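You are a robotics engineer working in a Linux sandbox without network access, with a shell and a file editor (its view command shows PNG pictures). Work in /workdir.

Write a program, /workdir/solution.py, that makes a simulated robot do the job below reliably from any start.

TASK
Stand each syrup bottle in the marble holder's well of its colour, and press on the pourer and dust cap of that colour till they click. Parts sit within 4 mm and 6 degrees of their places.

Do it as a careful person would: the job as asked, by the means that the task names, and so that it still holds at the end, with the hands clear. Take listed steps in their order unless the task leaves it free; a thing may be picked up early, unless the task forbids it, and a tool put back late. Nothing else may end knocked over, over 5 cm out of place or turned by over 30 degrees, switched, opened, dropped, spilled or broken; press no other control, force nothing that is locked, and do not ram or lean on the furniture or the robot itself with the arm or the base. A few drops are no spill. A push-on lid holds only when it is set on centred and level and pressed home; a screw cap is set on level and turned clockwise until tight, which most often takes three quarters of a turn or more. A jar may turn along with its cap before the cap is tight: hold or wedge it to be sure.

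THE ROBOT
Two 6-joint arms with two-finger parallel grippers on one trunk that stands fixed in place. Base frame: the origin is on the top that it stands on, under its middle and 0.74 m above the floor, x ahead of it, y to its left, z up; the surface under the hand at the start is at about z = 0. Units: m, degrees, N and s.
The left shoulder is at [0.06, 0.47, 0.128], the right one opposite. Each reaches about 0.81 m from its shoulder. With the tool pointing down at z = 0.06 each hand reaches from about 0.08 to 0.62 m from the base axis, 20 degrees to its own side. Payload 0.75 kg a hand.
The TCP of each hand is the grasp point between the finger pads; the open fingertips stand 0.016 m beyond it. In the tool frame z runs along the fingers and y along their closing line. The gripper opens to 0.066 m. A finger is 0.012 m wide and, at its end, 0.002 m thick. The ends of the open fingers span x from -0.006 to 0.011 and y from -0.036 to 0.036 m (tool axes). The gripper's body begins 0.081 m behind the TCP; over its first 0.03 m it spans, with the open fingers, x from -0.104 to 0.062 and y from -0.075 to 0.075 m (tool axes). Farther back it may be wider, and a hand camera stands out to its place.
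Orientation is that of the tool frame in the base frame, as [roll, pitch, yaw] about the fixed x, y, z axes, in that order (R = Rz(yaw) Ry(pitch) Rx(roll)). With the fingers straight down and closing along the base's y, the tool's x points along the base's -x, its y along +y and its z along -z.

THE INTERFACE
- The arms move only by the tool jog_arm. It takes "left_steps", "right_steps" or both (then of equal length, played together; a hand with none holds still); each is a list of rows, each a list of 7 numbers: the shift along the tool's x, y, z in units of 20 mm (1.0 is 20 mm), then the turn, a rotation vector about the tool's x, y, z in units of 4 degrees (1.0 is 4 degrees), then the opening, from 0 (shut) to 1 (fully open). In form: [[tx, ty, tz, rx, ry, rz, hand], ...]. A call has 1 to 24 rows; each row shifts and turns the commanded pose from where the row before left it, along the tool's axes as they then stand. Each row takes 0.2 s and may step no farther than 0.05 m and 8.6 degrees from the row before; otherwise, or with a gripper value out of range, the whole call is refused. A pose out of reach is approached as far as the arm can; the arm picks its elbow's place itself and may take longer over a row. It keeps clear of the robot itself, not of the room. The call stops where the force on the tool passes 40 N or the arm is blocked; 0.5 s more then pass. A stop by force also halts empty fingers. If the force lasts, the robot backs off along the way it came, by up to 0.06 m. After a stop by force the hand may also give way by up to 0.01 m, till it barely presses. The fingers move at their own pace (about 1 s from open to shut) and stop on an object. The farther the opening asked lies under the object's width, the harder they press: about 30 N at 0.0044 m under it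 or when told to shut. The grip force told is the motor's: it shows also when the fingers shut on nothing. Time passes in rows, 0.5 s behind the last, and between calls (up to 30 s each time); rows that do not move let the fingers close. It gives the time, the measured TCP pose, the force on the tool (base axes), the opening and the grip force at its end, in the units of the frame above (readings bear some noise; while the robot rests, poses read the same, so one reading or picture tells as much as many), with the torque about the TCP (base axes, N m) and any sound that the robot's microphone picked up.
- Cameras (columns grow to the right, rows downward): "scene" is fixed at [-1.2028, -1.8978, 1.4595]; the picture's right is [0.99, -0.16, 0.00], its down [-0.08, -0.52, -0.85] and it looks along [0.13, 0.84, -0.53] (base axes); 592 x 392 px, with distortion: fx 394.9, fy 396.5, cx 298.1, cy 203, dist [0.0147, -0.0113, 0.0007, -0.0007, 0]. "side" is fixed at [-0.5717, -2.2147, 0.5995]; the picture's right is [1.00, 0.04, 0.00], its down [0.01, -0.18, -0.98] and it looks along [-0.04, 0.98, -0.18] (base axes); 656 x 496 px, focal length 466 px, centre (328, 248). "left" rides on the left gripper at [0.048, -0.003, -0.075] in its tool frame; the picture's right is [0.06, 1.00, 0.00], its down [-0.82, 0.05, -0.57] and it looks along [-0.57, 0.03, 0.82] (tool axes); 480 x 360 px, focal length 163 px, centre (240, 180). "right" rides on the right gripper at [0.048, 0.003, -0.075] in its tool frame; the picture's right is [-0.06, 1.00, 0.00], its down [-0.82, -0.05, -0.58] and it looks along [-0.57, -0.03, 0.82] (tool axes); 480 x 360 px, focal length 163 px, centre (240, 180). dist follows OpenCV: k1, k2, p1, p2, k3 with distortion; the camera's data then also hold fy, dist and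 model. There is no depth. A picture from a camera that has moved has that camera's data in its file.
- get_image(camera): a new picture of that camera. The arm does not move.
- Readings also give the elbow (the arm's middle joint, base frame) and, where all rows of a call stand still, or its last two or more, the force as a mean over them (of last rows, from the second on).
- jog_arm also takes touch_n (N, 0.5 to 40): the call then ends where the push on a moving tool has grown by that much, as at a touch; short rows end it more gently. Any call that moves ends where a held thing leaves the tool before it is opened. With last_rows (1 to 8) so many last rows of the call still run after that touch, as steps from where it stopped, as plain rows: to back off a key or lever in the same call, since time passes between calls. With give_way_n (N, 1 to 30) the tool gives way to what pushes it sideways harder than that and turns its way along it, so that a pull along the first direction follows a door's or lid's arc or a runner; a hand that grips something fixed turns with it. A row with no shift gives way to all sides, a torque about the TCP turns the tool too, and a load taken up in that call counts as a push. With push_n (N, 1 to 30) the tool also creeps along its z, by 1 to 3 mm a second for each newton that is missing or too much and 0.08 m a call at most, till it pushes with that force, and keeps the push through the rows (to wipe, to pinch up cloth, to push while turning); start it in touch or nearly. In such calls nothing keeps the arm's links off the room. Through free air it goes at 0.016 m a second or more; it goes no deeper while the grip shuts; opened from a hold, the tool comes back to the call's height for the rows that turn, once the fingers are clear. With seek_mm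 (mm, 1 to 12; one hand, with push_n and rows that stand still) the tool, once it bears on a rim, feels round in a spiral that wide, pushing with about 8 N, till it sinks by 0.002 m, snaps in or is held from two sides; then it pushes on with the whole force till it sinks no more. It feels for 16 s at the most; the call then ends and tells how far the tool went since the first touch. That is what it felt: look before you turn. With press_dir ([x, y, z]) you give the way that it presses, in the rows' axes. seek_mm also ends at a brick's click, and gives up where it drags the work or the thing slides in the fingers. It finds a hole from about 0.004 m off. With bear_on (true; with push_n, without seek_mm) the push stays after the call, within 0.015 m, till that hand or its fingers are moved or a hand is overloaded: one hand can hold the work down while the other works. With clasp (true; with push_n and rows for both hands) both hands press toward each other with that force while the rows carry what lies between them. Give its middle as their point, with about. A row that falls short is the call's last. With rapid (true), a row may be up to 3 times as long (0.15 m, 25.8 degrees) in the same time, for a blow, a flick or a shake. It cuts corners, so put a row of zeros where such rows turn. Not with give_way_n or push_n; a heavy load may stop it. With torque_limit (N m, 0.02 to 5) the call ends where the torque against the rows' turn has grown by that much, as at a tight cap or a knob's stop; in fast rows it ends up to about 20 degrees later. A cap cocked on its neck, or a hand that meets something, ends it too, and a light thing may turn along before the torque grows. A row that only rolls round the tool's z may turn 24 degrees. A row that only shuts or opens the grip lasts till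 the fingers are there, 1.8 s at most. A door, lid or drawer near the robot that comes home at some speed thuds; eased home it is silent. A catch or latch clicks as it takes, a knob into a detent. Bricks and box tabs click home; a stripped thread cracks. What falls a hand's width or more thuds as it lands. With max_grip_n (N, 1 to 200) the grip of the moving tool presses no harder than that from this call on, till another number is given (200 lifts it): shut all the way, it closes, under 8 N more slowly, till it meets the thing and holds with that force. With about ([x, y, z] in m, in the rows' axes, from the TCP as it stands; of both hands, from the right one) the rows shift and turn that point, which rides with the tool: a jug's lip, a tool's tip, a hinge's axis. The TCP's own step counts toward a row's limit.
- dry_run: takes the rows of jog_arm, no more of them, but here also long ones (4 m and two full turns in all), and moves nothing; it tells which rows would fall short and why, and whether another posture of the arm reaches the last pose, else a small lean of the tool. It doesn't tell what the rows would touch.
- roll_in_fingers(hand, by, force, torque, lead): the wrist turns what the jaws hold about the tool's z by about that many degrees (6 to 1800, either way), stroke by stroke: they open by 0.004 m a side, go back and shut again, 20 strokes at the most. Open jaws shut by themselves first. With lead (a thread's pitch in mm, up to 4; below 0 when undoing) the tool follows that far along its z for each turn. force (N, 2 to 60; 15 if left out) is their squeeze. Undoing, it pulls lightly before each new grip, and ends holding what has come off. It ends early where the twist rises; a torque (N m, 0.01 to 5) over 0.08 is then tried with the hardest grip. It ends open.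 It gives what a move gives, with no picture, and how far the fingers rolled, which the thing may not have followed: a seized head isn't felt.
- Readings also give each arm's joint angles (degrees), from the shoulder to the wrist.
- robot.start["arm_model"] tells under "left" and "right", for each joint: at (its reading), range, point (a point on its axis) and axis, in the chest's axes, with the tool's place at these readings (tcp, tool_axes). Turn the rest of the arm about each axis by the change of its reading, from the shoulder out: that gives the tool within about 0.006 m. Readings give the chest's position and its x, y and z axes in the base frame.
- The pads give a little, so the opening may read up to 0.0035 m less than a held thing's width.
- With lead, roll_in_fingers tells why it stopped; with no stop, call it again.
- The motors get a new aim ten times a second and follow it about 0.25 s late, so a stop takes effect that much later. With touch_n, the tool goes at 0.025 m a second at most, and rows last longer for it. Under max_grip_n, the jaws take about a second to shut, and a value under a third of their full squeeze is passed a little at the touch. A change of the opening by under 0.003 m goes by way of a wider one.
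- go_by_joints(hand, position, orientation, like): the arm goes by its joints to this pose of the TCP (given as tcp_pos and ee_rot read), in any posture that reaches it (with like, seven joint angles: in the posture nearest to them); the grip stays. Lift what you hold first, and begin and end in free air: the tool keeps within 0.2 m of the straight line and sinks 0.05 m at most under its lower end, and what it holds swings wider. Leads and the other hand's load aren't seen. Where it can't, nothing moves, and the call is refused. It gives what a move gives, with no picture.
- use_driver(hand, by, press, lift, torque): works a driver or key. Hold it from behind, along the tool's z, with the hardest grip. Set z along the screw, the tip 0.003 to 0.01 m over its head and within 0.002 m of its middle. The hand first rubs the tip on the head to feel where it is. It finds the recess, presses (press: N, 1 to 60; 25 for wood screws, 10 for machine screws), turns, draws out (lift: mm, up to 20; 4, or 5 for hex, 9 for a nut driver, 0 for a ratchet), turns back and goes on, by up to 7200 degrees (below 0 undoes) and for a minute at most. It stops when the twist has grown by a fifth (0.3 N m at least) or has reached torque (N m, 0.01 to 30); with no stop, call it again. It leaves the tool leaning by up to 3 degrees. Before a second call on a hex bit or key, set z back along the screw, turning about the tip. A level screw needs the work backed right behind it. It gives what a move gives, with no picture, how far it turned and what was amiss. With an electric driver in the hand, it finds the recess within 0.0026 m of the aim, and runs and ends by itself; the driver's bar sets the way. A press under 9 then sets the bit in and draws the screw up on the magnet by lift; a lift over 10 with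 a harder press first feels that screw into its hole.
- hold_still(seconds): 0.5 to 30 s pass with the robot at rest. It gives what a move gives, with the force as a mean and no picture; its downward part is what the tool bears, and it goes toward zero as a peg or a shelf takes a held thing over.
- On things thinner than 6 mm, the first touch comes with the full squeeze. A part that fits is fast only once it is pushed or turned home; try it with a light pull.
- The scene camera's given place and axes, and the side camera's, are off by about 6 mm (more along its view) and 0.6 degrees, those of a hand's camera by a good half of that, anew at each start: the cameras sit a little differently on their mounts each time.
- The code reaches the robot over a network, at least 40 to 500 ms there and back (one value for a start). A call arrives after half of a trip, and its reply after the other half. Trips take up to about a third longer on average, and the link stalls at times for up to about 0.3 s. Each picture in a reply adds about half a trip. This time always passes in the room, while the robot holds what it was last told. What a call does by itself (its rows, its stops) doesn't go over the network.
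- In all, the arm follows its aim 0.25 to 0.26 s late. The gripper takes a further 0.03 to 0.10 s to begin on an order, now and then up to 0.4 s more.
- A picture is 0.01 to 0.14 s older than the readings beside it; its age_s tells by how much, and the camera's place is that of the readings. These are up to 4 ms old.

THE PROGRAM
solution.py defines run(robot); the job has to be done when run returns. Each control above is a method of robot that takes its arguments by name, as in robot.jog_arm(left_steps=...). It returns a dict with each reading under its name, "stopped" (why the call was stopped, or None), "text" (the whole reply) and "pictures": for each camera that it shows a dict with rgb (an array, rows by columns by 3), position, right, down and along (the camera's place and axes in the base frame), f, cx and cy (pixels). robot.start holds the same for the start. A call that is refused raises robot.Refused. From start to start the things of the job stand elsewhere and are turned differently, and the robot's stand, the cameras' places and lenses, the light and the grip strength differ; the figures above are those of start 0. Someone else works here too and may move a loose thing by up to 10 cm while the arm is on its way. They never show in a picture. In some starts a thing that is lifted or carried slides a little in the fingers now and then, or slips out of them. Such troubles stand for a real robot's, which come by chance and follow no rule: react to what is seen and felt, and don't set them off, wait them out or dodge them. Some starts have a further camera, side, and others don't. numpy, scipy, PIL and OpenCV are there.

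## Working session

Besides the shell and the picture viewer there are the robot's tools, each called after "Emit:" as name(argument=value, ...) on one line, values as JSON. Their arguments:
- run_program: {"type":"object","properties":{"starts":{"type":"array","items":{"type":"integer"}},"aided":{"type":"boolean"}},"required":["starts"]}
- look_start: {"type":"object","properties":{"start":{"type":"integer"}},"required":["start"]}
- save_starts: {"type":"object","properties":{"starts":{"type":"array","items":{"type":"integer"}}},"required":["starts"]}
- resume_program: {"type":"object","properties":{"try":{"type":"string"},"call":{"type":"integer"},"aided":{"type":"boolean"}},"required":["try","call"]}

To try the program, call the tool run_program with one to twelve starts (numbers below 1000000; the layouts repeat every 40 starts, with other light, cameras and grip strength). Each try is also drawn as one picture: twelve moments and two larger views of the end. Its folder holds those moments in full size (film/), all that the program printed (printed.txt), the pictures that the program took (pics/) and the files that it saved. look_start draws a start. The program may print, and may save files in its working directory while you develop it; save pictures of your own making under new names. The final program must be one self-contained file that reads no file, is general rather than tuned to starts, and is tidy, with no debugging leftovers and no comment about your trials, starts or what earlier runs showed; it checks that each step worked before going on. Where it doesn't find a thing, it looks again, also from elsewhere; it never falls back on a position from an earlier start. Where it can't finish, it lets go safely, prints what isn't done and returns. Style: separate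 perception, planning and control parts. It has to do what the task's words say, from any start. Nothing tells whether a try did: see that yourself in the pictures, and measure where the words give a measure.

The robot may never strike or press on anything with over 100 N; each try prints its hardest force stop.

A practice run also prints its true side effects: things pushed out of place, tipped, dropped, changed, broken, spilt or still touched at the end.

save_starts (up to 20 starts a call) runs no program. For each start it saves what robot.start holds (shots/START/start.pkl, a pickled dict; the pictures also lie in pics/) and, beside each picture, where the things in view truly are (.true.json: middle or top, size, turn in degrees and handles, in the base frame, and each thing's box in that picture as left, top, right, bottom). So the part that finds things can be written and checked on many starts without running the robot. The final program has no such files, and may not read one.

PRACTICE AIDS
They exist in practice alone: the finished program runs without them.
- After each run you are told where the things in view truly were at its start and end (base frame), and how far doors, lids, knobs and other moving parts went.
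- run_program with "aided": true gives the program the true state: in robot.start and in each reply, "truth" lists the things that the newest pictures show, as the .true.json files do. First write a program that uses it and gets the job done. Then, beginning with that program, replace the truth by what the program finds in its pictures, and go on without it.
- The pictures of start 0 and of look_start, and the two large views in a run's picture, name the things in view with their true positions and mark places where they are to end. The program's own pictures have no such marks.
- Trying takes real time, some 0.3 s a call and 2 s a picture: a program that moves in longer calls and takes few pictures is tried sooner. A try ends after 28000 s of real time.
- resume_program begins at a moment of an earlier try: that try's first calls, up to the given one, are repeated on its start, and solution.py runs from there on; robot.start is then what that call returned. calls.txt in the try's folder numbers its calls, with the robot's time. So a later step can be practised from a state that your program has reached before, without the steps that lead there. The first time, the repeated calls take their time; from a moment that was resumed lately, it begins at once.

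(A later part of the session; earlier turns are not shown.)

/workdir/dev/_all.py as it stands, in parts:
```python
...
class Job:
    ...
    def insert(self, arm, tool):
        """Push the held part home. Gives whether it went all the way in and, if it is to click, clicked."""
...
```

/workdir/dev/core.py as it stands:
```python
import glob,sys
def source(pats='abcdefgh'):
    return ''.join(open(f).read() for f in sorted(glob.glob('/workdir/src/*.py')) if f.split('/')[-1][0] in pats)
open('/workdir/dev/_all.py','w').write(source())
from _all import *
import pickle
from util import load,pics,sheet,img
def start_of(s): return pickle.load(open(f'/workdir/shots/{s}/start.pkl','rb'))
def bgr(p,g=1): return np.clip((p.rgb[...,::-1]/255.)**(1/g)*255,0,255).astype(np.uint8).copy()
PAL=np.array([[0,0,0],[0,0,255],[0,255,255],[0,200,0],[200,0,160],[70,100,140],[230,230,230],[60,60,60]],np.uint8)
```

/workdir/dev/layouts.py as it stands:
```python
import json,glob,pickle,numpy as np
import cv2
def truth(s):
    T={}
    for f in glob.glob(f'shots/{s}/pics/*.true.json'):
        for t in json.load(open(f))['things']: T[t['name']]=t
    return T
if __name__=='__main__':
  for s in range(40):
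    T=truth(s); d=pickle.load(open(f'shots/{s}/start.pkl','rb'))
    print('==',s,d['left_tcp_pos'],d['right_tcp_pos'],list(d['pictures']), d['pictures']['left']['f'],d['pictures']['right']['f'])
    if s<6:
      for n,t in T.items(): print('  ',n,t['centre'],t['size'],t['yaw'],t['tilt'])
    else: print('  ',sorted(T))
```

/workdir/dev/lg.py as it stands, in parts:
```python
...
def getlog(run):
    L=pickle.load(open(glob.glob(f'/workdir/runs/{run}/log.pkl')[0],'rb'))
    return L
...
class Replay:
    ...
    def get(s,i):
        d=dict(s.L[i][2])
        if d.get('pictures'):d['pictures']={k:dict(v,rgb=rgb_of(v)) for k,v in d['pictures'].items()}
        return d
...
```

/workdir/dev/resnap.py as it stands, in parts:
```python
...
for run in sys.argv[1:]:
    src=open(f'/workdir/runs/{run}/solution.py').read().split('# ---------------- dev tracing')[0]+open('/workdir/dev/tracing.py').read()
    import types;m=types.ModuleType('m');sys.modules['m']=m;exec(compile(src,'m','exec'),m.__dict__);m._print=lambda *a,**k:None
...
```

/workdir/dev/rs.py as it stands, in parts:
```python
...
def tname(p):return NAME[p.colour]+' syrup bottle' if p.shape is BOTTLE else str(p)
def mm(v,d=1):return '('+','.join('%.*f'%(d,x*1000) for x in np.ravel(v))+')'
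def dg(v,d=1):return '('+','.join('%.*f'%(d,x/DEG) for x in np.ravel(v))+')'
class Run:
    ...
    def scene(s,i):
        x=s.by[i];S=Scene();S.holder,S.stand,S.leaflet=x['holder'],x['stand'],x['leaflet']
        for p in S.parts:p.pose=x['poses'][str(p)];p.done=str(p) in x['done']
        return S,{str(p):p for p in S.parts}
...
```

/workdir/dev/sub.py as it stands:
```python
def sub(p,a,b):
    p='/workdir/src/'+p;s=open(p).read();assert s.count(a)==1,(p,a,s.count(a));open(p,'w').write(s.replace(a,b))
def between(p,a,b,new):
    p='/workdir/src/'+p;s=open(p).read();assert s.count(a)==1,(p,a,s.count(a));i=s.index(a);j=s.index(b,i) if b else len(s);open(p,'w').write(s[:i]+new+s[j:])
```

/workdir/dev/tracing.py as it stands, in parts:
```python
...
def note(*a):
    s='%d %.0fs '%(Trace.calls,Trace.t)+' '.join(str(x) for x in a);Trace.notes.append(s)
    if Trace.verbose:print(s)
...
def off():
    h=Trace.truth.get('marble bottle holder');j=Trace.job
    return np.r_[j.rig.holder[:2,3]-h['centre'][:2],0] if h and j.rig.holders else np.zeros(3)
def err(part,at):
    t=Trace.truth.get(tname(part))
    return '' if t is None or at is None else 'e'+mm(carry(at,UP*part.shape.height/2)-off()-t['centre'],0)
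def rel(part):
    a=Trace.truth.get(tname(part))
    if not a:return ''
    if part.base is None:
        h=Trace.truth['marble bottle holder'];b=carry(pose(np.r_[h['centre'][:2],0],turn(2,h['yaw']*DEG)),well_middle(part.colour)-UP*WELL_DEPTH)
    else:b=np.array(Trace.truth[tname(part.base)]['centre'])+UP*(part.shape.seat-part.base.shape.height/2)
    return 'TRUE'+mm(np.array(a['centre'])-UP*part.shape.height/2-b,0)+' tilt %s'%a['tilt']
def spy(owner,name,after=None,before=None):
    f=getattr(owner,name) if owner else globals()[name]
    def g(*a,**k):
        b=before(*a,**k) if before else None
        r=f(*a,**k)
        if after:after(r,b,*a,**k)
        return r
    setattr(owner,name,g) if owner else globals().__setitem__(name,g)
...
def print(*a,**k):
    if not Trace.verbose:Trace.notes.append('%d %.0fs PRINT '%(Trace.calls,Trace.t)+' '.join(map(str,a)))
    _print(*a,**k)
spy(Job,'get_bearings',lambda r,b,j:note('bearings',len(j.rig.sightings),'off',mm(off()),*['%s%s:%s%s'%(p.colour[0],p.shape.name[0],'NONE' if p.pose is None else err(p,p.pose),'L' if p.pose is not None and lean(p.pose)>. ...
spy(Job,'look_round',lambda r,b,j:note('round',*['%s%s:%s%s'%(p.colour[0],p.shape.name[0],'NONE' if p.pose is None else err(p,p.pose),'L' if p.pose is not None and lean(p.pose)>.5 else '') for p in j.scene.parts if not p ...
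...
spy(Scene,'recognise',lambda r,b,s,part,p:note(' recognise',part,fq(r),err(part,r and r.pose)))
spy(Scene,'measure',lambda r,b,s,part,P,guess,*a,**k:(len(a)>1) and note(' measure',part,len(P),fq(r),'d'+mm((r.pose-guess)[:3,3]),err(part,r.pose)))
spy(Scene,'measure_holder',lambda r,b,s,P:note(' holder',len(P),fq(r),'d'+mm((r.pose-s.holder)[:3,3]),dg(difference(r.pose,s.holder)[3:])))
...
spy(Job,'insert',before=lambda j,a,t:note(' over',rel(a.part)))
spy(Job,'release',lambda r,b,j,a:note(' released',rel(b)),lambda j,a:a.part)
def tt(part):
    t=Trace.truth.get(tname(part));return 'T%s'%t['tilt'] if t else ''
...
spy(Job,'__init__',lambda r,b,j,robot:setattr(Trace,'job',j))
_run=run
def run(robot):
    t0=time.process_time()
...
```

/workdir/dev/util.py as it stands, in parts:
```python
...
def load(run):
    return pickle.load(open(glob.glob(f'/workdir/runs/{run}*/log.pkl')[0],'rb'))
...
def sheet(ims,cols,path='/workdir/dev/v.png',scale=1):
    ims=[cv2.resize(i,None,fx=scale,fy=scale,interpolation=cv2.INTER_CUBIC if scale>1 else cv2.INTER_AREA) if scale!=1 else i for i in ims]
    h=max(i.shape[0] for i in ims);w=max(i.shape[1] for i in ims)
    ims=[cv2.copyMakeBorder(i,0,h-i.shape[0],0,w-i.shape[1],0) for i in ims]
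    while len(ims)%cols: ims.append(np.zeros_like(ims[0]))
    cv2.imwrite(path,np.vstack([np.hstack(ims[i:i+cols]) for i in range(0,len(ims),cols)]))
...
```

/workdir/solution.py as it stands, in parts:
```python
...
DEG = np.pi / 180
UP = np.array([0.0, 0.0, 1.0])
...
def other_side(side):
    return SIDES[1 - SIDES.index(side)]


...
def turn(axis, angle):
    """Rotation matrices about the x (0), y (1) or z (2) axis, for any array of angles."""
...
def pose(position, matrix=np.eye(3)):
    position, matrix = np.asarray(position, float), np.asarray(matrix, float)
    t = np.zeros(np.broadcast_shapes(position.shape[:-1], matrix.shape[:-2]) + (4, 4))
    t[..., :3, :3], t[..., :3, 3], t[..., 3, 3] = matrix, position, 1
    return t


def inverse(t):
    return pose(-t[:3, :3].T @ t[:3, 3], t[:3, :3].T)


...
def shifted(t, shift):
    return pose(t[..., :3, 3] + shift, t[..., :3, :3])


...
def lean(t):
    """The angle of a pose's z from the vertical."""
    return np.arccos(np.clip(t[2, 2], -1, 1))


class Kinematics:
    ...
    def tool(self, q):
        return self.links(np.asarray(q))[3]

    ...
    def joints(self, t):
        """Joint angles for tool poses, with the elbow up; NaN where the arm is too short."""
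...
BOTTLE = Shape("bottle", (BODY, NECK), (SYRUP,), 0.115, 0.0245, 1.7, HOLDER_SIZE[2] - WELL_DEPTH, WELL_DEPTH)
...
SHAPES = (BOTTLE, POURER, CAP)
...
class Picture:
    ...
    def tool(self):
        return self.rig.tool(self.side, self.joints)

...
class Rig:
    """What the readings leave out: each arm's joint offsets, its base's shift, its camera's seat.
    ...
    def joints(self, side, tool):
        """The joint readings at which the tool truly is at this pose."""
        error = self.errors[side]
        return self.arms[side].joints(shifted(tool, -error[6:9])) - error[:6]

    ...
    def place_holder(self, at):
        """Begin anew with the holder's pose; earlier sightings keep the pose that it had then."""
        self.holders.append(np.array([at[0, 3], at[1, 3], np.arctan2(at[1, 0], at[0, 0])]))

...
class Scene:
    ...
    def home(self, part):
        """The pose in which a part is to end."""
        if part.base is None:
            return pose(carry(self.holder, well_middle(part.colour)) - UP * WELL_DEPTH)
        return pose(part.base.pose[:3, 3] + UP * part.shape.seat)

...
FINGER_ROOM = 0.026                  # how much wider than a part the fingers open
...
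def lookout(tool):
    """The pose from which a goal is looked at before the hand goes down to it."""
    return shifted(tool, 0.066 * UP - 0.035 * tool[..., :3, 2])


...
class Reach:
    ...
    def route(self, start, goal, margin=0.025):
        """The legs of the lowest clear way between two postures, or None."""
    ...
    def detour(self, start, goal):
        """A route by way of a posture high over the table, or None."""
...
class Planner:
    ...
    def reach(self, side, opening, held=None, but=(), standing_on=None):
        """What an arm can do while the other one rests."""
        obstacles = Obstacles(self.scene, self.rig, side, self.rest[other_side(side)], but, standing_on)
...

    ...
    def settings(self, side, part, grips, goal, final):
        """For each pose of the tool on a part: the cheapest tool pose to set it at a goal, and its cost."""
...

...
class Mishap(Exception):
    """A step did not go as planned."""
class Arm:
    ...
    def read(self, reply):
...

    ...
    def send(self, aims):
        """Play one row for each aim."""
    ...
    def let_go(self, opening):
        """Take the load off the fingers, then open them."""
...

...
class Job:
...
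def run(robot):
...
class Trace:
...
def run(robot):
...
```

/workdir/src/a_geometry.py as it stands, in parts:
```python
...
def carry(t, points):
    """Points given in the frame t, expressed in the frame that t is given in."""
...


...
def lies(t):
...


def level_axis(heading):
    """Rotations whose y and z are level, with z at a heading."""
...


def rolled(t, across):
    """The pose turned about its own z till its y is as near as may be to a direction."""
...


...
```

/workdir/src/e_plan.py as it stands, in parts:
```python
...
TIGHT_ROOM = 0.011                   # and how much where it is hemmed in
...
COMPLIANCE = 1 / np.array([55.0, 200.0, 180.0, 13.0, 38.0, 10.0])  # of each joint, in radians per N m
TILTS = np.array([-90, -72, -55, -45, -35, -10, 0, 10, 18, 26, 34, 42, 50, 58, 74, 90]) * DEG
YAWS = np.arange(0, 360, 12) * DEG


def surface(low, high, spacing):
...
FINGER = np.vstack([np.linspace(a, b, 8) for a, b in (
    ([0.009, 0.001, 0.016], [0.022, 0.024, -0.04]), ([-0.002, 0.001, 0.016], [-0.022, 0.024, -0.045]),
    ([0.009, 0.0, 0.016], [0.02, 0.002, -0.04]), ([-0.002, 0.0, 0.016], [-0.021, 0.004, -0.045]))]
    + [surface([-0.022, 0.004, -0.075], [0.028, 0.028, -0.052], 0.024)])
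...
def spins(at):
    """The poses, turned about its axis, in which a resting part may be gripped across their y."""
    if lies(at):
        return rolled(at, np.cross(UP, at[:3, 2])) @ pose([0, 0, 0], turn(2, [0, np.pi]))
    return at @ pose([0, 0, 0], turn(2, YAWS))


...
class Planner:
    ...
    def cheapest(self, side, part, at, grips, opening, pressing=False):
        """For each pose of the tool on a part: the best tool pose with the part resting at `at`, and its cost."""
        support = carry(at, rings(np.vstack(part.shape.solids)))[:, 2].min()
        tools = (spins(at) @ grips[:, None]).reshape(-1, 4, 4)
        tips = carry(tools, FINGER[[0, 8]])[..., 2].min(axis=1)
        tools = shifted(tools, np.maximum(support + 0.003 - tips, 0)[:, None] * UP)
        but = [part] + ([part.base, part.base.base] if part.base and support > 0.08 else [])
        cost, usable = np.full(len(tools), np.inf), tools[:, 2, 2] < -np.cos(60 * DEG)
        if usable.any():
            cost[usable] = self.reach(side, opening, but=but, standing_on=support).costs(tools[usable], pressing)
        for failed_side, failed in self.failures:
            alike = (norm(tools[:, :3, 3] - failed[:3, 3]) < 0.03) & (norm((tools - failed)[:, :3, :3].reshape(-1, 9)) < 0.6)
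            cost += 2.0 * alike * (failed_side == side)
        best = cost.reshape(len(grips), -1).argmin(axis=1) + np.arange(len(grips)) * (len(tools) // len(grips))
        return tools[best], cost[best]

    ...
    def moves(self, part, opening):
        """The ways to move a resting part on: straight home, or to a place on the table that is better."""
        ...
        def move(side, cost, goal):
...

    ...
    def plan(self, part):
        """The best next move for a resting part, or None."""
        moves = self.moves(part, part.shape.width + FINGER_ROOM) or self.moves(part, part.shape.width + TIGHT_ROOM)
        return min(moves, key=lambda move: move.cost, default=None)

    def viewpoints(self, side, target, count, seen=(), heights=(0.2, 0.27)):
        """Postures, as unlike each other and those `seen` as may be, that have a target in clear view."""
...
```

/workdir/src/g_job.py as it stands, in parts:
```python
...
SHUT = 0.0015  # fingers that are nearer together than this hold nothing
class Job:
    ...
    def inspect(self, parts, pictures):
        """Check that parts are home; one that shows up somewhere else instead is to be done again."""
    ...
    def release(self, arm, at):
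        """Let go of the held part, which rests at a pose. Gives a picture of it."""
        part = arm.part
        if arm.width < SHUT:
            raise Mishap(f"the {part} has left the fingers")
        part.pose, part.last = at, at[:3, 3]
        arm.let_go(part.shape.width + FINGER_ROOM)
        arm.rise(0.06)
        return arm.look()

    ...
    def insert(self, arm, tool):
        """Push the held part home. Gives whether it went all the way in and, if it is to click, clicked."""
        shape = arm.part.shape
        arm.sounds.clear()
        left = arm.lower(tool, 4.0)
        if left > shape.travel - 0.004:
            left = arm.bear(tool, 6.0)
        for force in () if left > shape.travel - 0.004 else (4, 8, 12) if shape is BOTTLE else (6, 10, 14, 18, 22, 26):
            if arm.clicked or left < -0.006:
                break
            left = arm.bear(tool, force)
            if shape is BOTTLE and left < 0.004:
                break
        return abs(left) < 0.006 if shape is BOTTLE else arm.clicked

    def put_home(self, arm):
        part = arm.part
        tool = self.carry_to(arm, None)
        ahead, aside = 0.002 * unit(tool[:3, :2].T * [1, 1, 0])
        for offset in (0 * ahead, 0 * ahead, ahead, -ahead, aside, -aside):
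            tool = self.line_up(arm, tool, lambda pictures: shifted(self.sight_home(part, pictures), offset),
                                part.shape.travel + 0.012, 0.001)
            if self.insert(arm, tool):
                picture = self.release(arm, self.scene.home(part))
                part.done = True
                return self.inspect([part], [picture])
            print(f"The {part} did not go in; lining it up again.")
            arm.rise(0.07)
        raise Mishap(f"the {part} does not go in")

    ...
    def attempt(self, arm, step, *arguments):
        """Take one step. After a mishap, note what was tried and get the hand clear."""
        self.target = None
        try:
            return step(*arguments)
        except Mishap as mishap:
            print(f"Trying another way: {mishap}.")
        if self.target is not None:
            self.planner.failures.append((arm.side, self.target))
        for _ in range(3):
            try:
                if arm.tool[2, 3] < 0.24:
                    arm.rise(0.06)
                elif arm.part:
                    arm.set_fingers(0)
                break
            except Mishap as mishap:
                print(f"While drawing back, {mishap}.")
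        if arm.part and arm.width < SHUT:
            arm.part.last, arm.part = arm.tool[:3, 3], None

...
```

```bash
cd /workdir/dev && python - <<'E'
from sub import *
sub('g_job.py','''        part = arm.part
        if arm.width < SHUT:
            raise Mishap(f"the {part} has left the fingers")
        part.pose, part.last = at, at[:3, 3]''','''        part = arm.part
        part.pose, part.last = at, at[:3, 3]''')
sub('g_job.py','''        return abs(left) < 0.006 if shape is BOTTLE else arm.clicked''','''        return abs(left) < 0.006 and arm.width > SHUT if shape is BOTTLE else arm.clicked''')
sub('g_job.py','''                picture = self.release(arm, self.scene.home(part))
                part.done = True
                return self.inspect([part], [picture])''','''                part.done = True
                return self.inspect([part], [self.release(arm, self.scene.home(part))])''')
sub('g_job.py','''            try:
                if arm.tool[2, 3] < 0.24:''','''            try:
                if not arm.part and arm.opening == 0 and arm.width > SHUT:
                    arm.let_go(arm.width + FINGER_ROOM)
                if arm.tool[2, 3] < 0.24:''')
s=open('tracing.py').read()
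a=s.index("spy(Job,'get_bearings'");b=s.index("spy(Scene,'measure',")
s=s[:a]+'''def pe(p):return '%s%s:%s%s'%(p.colour[0],p.shape.name[0],'NONE' if p.pose is None else err(p,p.pose),'L' if p.pose is not None and lies(p.pose) else '')
spy(Job,'get_bearings',lambda r,b,j:note('bearings',len(j.rig.sightings),'off',mm(off()),*map(pe,j.scene.parts)))
spy(Scene,'find',lambda r,b,s,parts,P:len(parts)<12 and note('FIND',len(P),*map(pe,parts)))
spy(Scene,'shows_home',lambda r,b,s,part,P:r!=part.done and note('HOME?',part,len(P),r))
spy(Job,'learn_holder',lambda r,b,j,P,**k:note('holder from',len(j.rig.sightings)-b,'of',len(P),mm(off())),lambda j,P,**k:len(j.rig.sightings))
spy(Job,'take',before=lambda j,arm,m:note('== take',m.part,arm.side,'at',mm(m.grasp[:3,3],0),'slope %.0f cost %.0f'%(np.arccos(-m.grasp[2,2])/DEG,m.cost),'L'*int(lies(m.part.pose))))
spy(Job,'carry_to',lambda r,b,j,arm,goal:note('carried','final' if goal is None else 'relay'+'L'*int(lies(goal)),mm(r[:3,3],0),'slope %.0f'%(np.arccos(-r[2,2])/DEG),'q',dg(j.rig.joints(arm.side,r),0)))
spy(Scene,'recognise',lambda r,b,s,part,p:note(' recognise',part,None if r is None else err(part,r)+' lean %.0f'%(lean(r)/DEG)))
'''+s[b:]
s=s.replace("(len(a)>1) and note(' measure'","(len(a)>1 and sys._getframe(2).f_code.co_name in('approach','sight_home')) and note(' measure'")
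s=s.replace("lambda r,b,j,a:note(' released',rel(b)),lambda j,a:a.part)","lambda r,b,j,a,at:note(' released',rel(b) if b.done else err(b,at)+tt(b)),lambda j,a,at:a.part)")
s=s.replace("_run=run\n",'''INJECT=[]
def drop(a):
    a.opening=a.width+.006;a.send([a.aim]);a.opening=0;a.send([a.aim]);note('INJECTED drop')
def inject(where):
    def f(j,arm,*a):
        key=(where,arm.part.shape.name)
        if key in INJECT:
            INJECT.remove(key)
            if where=='carry_to':j.rig.holders[-1]+=[.03,.05,.05];j.scene.place_holder(j.rig.holder);note('INJECTED holder')
            else:drop(arm)
    return f
for w in('insert','carry_to','put_home'):spy(Job,w,before=inject(w))
_run=run
''')
open('tracing.py','w').write(s)
E
cat > mk.sh <<'E'
#!/bin/bash
cd /workdir; cat src/*.py > solution.py; [ "$1" = final ] || { cat dev/tracing.py >> solution.py; [ -n "$1" ] && echo "INJECT+=$1" >> solution.py; }; python -c "import solution"; rm -rf __pycache__
E
cat > pl.py <<'E'
from core import *
from rs import tname
import time,sys,os
from layouts import truth
A=pickle.load(open('/workdir/dev/truths.pkl','rb')) if os.path.exists('/workdir/dev/truths.pkl') else {};os.chdir('/workdir')
class Tab:
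    def bare(s,m):
        x,y=np.meshgrid(np.arange(-.1,.6,.005),np.arange(-.5,.5,.005),indexing='ij');return np.dstack([x,y,0*x]).reshape(-1,3)
def scene_of(s,h):
    T=A[s] if s in A else truth(s);S=Scene();S.table=Tab()
    at=lambda n:pose(np.r_[T[n]['centre'][:2],0],turn(2,T[n]['yaw']*DEG)) if n in T else None
    S.holder,S.stand,S.leaflet=at('marble bottle holder'),at('pourer stand'),at('syrup leaflet')
    for p in S.parts:
        t=T.get(tname(p))
        if t:
            R=np.eye(3) if t['tilt']<45 else level_axis(h*DEG);p.pose=pose(t['centre']-R@UP*p.shape.height/2,R)
    return S
for s,hd in eval(sys.argv[1]):
    S=scene_of(s,hd);rig=Rig(start_of(s));Q={};PL=Planner(S,rig);park=PL.rest;Q.update(park);o=[];t0=time.time()
    for sh in SHAPES:
        todo=[p for p in S.parts if p.shape is sh]
        while todo:
            for p in todo:
                if p.pose is None or (len(sys.argv)>2 and not lies(p.pose) and not p.attempts):p.pose=S.home(p);p.done=True
            todo=[p for p in todo if not p.done]
            ok=[m for m in map(PL.plan,todo) if m]
            if not ok:
                for p in todo:o.append('FAIL '+str(p));p.pose=S.home(p)
                break
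            m=min(ok,key=lambda m:m.cost);p=m.part;p.attempts+=1;h=m.side;oth=other_side(h);Q[oth]=park[oth];fl=''
            def go(q,held=None,w=.05):
                global fl
                R=PL.reach(h,w,held);r=R.route(Q[h],q)
                if r is None:
                    r=R.detour(Q[h],q);fl+='D' if r else '!'
                Q[h]=q;return r
            go(rig.joints(h,lookout(m.grasp)));g=inverse(m.grasp)@p.pose;ly=lies(p.pose);p.pose=None
            Q[h]=rig.joints(h,shifted(m.grasp,.025*UP))
            T,c=PL.settings(h,p,inverse(rolled(g,[0,1,0]))[None],m.goal);r=go(rig.joints(h,lookout(T[0])),(sh,g),sh.width)
            if not np.isfinite(c[0]):fl+='X'
            p.done=m.goal is None;p.pose=S.home(p) if p.done else m.goal;Q[h]=rig.joints(h,shifted(T[0],.055*UP))
            o.append('%s%s%d:%.0f%s%s'%(h[0].upper(),'_' if ly else '',round(np.arccos(min(1,-T[0,2,2]))/DEG),m.cost,'' if p.done else '>_' if lies(p.pose) else '>',fl))
            if len(o)>25:break
        o.append('|')
    print(s,hd,'%.0fs'%(time.time()-t0),*o,flush=True)
E
./mk.sh; (OMP_NUM_THREADS=1 python pl.py "[(s,h) for s in (7,13,20) for h in range(0,360,45)]" 1 | tr '\n' ';' > /tmp/a.txt) & OMP_NUM_THREADS=1 python pl.py "[(s,h) for s in (28,29,31) for h in range(0,360,45)]" 1 | tr '\n' ';'; wait; cat /tmp/a.txt
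```

```text
28 0 6s | R_0:19>_ L_50:11 | |;28 45 4s | L_45:12> L10:0 | |;28 90 3s | L_45:11> L10:0 | |;28 135 3s | R_58:9 | |;28 180 3s | R_58:10 | |;28 225 2s | R_58:11 | |;28 270 2s | R_58:10 | |;28 315 2s | R_58:10 | |;29 0 2s | R_50:9 | |;29 45 2s | R_50:9 | |;29 90 2s | R_58:14 | |;29 135 2s | R_58:14 | |;29 180 7s | R_0:23>_ R_58:11 | |;29 225 2s | R_50:10 | |;29 270 2s | R_50:9 | |;29 315 2s | R_50:9 | |;31 0 0s | FAIL green pourer | |;31 45 2s | R_0:19>_ R_50:6 | |;31 90 2s | R_0:21>_ R_50:6 | |;31 135 2s | R_0:21>_ R_50:6 | |;31 180 0s | FAIL green pourer | |;31 225 2s | R_18:21>_ R_50:7 | |;31 270 1s | R_16:16>_ R_50:6 | |;31 315 1s | R_18:22>_ R_50:7 | |;7 0 2s | R_58:8 | |;7 45 2s | R_0:14>_ R_50:6 | |;7 90 0s | R_50:7 | |;7 135 2s | R_0:15>_ R_50:6 | |;7 180 2s | R_0:15>_ R_50:6 | |;7 225 1s | R_58:12 | |;7 270 0s | R_50:7 | |;7 315 0s | R_50:6 | |;13 0 2s | R_0:15>_ R_50:6 | |;13 45 2s | R_0:16>_ R_50:6 | |;13 90 2s | R_58:12 | |;13 135 2s | R_58:11 | |;13 180 2s | R_0:15>_ R_50:6 | |;13 225 2s | R_18:15>_ R_50:6 | |;13 270 0s | R_50:6 | |;13 315 2s | R_50:12 | |;20 0 0s | FAIL red pourer | |;20 45 3s | R_0:22>_ R_50:7 | |;20 90 0s | FAIL red pourer | |;20 135 0s | FAIL red pourer | |;20 180 0s | FAIL red pourer | |;20 225 3s | R_42:14 | |;20 270 0s | FAIL red pourer | |;20 315 0s | FAIL red pourer | |;
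```

```bash
cd /workdir && python - <<'E'
import sys;sys.path.insert(0,'dev')
from layouts import truth
for s in (20,31,28,29,13):
    T=truth(s);print(s,[(n[:9],[round(x*1000) for x in t['centre'][:2]],t['yaw'],t['tilt']) for n,t in T.items() if 'holder' in n or 'leaf' in n or 'stand' in n or t['tilt']>45])
    print([t for t in T.values() if t['tilt']>45])
E
```

```text
20 [('marble bo', [269, 52], -50.0, 0), ('red poure', [277, -69], -175.0, 90), ('pourer st', [318, -265], -90.0, 0), ('syrup lea', [586, -66], -92.0, 0)]
[{'name': 'red pourer', 'centre': [0.277, -0.069, 0.013], 'size': [0.027, 0.027, 0.062], 'yaw': -175.0, 'tilt': 90, 'foot_top_z': [-0.005, 0.032], 'box': [145, 69, 192, 91]}]
31 [('marble bo', [242, -39], 178.0, 0), ('green pou', [364, -133], -168.0, 90), ('pourer st', [339, -285], -90.0, 0), ('syrup lea', [596, -49], -86.0, 0)]
[{'name': 'green pourer', 'centre': [0.364, -0.133, 0.013], 'size': [0.027, 0.027, 0.062], 'yaw': -168.0, 'tilt': 90, 'foot_top_z': [-0.005, 0.032], 'box': [132, 128, 163, 143]}]
28 [('marble bo', [93, 217], 32.0, 0), ('green pou', [327, -35], 90.0, 90), ('syrup lea', [510, 178], -87.0, 0)]
[{'name': 'green pourer', 'centre': [0.327, -0.035, 0.013], 'size': [0.027, 0.027, 0.062], 'yaw': 90.0, 'tilt': 90, 'foot_top_z': [-0.005, 0.032], 'box': [70, 77, 91, 111]}]
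29 [('marble bo', [289, 0], -89.0, 0), ('yellow po', [365, -496], -7.0, 90), ('pourer st', [353, -304], -96.0, 0), ('syrup lea', [601, 23], -87.0, 0)]
[{'name': 'yellow pourer', 'centre': [0.365, -0.496, 0.013], 'size': [0.027, 0.027, 0.062], 'yaw': -7.0, 'tilt': 90, 'foot_top_z': [-0.003, 0.029]}]
13 [('marble bo', [202, -1], 80.0, 0), ('red poure', [367, -298], 93.0, 90), ('syrup lea', [492, -66], -84.0, 0), ('pourer st', [245, -305], -87.0, 0)]
[{'name': 'red pourer', 'centre': [0.367, -0.298, 0.013], 'size': [0.027, 0.027, 0.062], 'yaw': 93.0, 'tilt': 90, 'foot_top_z': [-0.003, 0.029], 'box': [54, 119, 83, 154]}]
```

```bash
cd /workdir/dev && python - <<'E'
from core import *
import cv2
ims=[cv2.imread(f'/workdir/shots/{s}/pics/000_right.png') for s in (20,31)]
sheet(ims,2,scale=1.4)
E
```

```text
(no output)
```

View /workdir/dev/v.png

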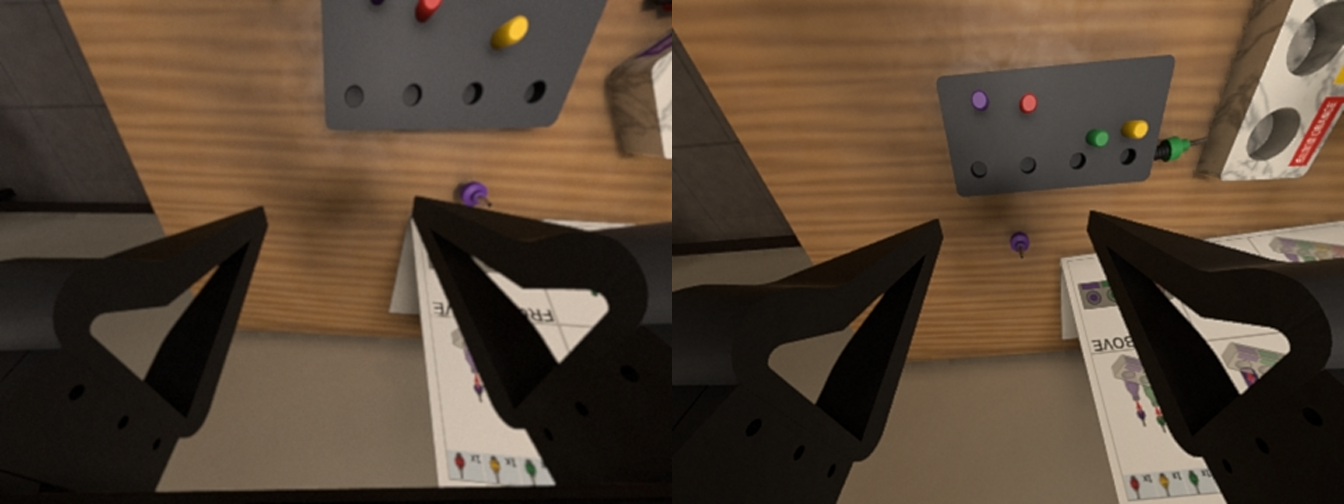

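```bash
cd /workdir/dev && python - <<'E'
from sub import *
sub('e_plan.py','[-90, -72, -55, -45, -35, -10, 0, 10, 18, 26, 34, 42, 50, 58, 74, 90]','[-135, -120, -105, -90, -72, -55, -45, -35, -10, 0, 10, 18, 26, 34, 42, 50, 58, 74, 90, 105, 120, 135]')
sub('e_plan.py','''YAWS = np.arange(0, 360, 12) * DEG
''','''YAWS = np.arange(0, 360, 12) * DEG
ROLLS = np.array([0, 10, -10, 20, -20, 180, 190, 170, 200, 160]) * DEG  # about the axis of a part that lies
''')
sub('e_plan.py','turn(2, [0, np.pi]))','turn(2, ROLLS))')
sub('e_plan.py','''        tips = carry(tools, FINGER[[0, 8]])[..., 2].min(axis=1)
''','''        askew = abs(tools[:, 2, 1])
        tips = carry(tools, FINGER[[0, 8]])[..., 2].min(axis=1) - askew * opening / 2
''')
sub('e_plan.py','''        for failed_side, failed in''','''        cost += (askew / 0.12) ** 2
        for failed_side, failed in''')
sub('e_plan.py','''        moves = self.moves(part, part.shape.width + FINGER_ROOM) or self.moves(part, part.shape.width + TIGHT_ROOM)
''','''        moves = self.moves(part, part.shape.width + FINGER_ROOM)
        if all(move.cost > 4 * self.RELAY_COST for move in moves):
            moves += self.moves(part, part.shape.width + TIGHT_ROOM)
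''')
E
(OMP_NUM_THREADS=1 python pl.py "[(s,h) for s in (20,) for h in list(range(5,360,45))]+[(7,0),(13,3),(28,0),(29,-97)]" 1 | tr '\n' ';' > /tmp/a.txt) & OMP_NUM_THREADS=1 python pl.py "[(s,h) for s in (31,) for h in range(12,360,45)]" 1 | tr '\n' ';'; wait; cat /tmp/a.txt
```

```text
31 12 4s | R_45:26> R10:1 | |;31 57 5s | R_0:19>_ R_50:6 | |;31 102 3s | R_15:20>_ R_50:6 | |;31 147 4s | R_0:21>_ R_50:6 | |;31 192 3s | R_30:32>_ R_50:6 | |;31 237 3s | R_18:19>_ R_50:7 | |;31 282 3s | R_58:12 | |;31 327 3s | R_50:14 | |;20 5 8s | L_30:20>_ L_50:6 | |;20 50 7s | R_15:18>_ R_50:7 | |;20 95 5s | R_30:24>_ R_50:7 | |;20 140 1s | FAIL red pourer | |;20 185 1s | FAIL red pourer | |;20 230 9s | R_45:21> L10:1 | |;20 275 1s | FAIL red pourer | |;20 320 9s | L_30:31>_ L_50:6 | |;7 0 3s | R_58:8 | |;13 3 3s | R_15:15>_ R_50:6 | |;28 0 13s | R_0:19>_ L_50:11 | |;29 -97 4s | R_50:9 | |;
```

```bash
cd /workdir/dev && ./mk.sh && cat > rp.py <<'E'
import sys,os,types
from lg import *
src=open('/workdir/solution.py').read();m=types.ModuleType('m');sys.modules['m']=m;exec(compile(src,'m','exec'),m.__dict__)
os.makedirs('/tmp/rp',exist_ok=True);os.chdir('/tmp/rp');m.Trace.verbose=True
m.Job.finish=lambda s:None
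try:m.run(Replay(getlog(sys.argv[1])))
except Replay.End as e:print('diverged',e)
E
OMP_NUM_THREADS=1 python rp.py 014_start7 2>&1 | tail -12 | cut -c1-250
```

```text
34 48s holder from 7 of 14 (-0.6,-1.6,0.0)
Trying another way: the left arm fell short.
calls 35 t 55 cpu 3
diverged (36, 'go_by_joints')
```

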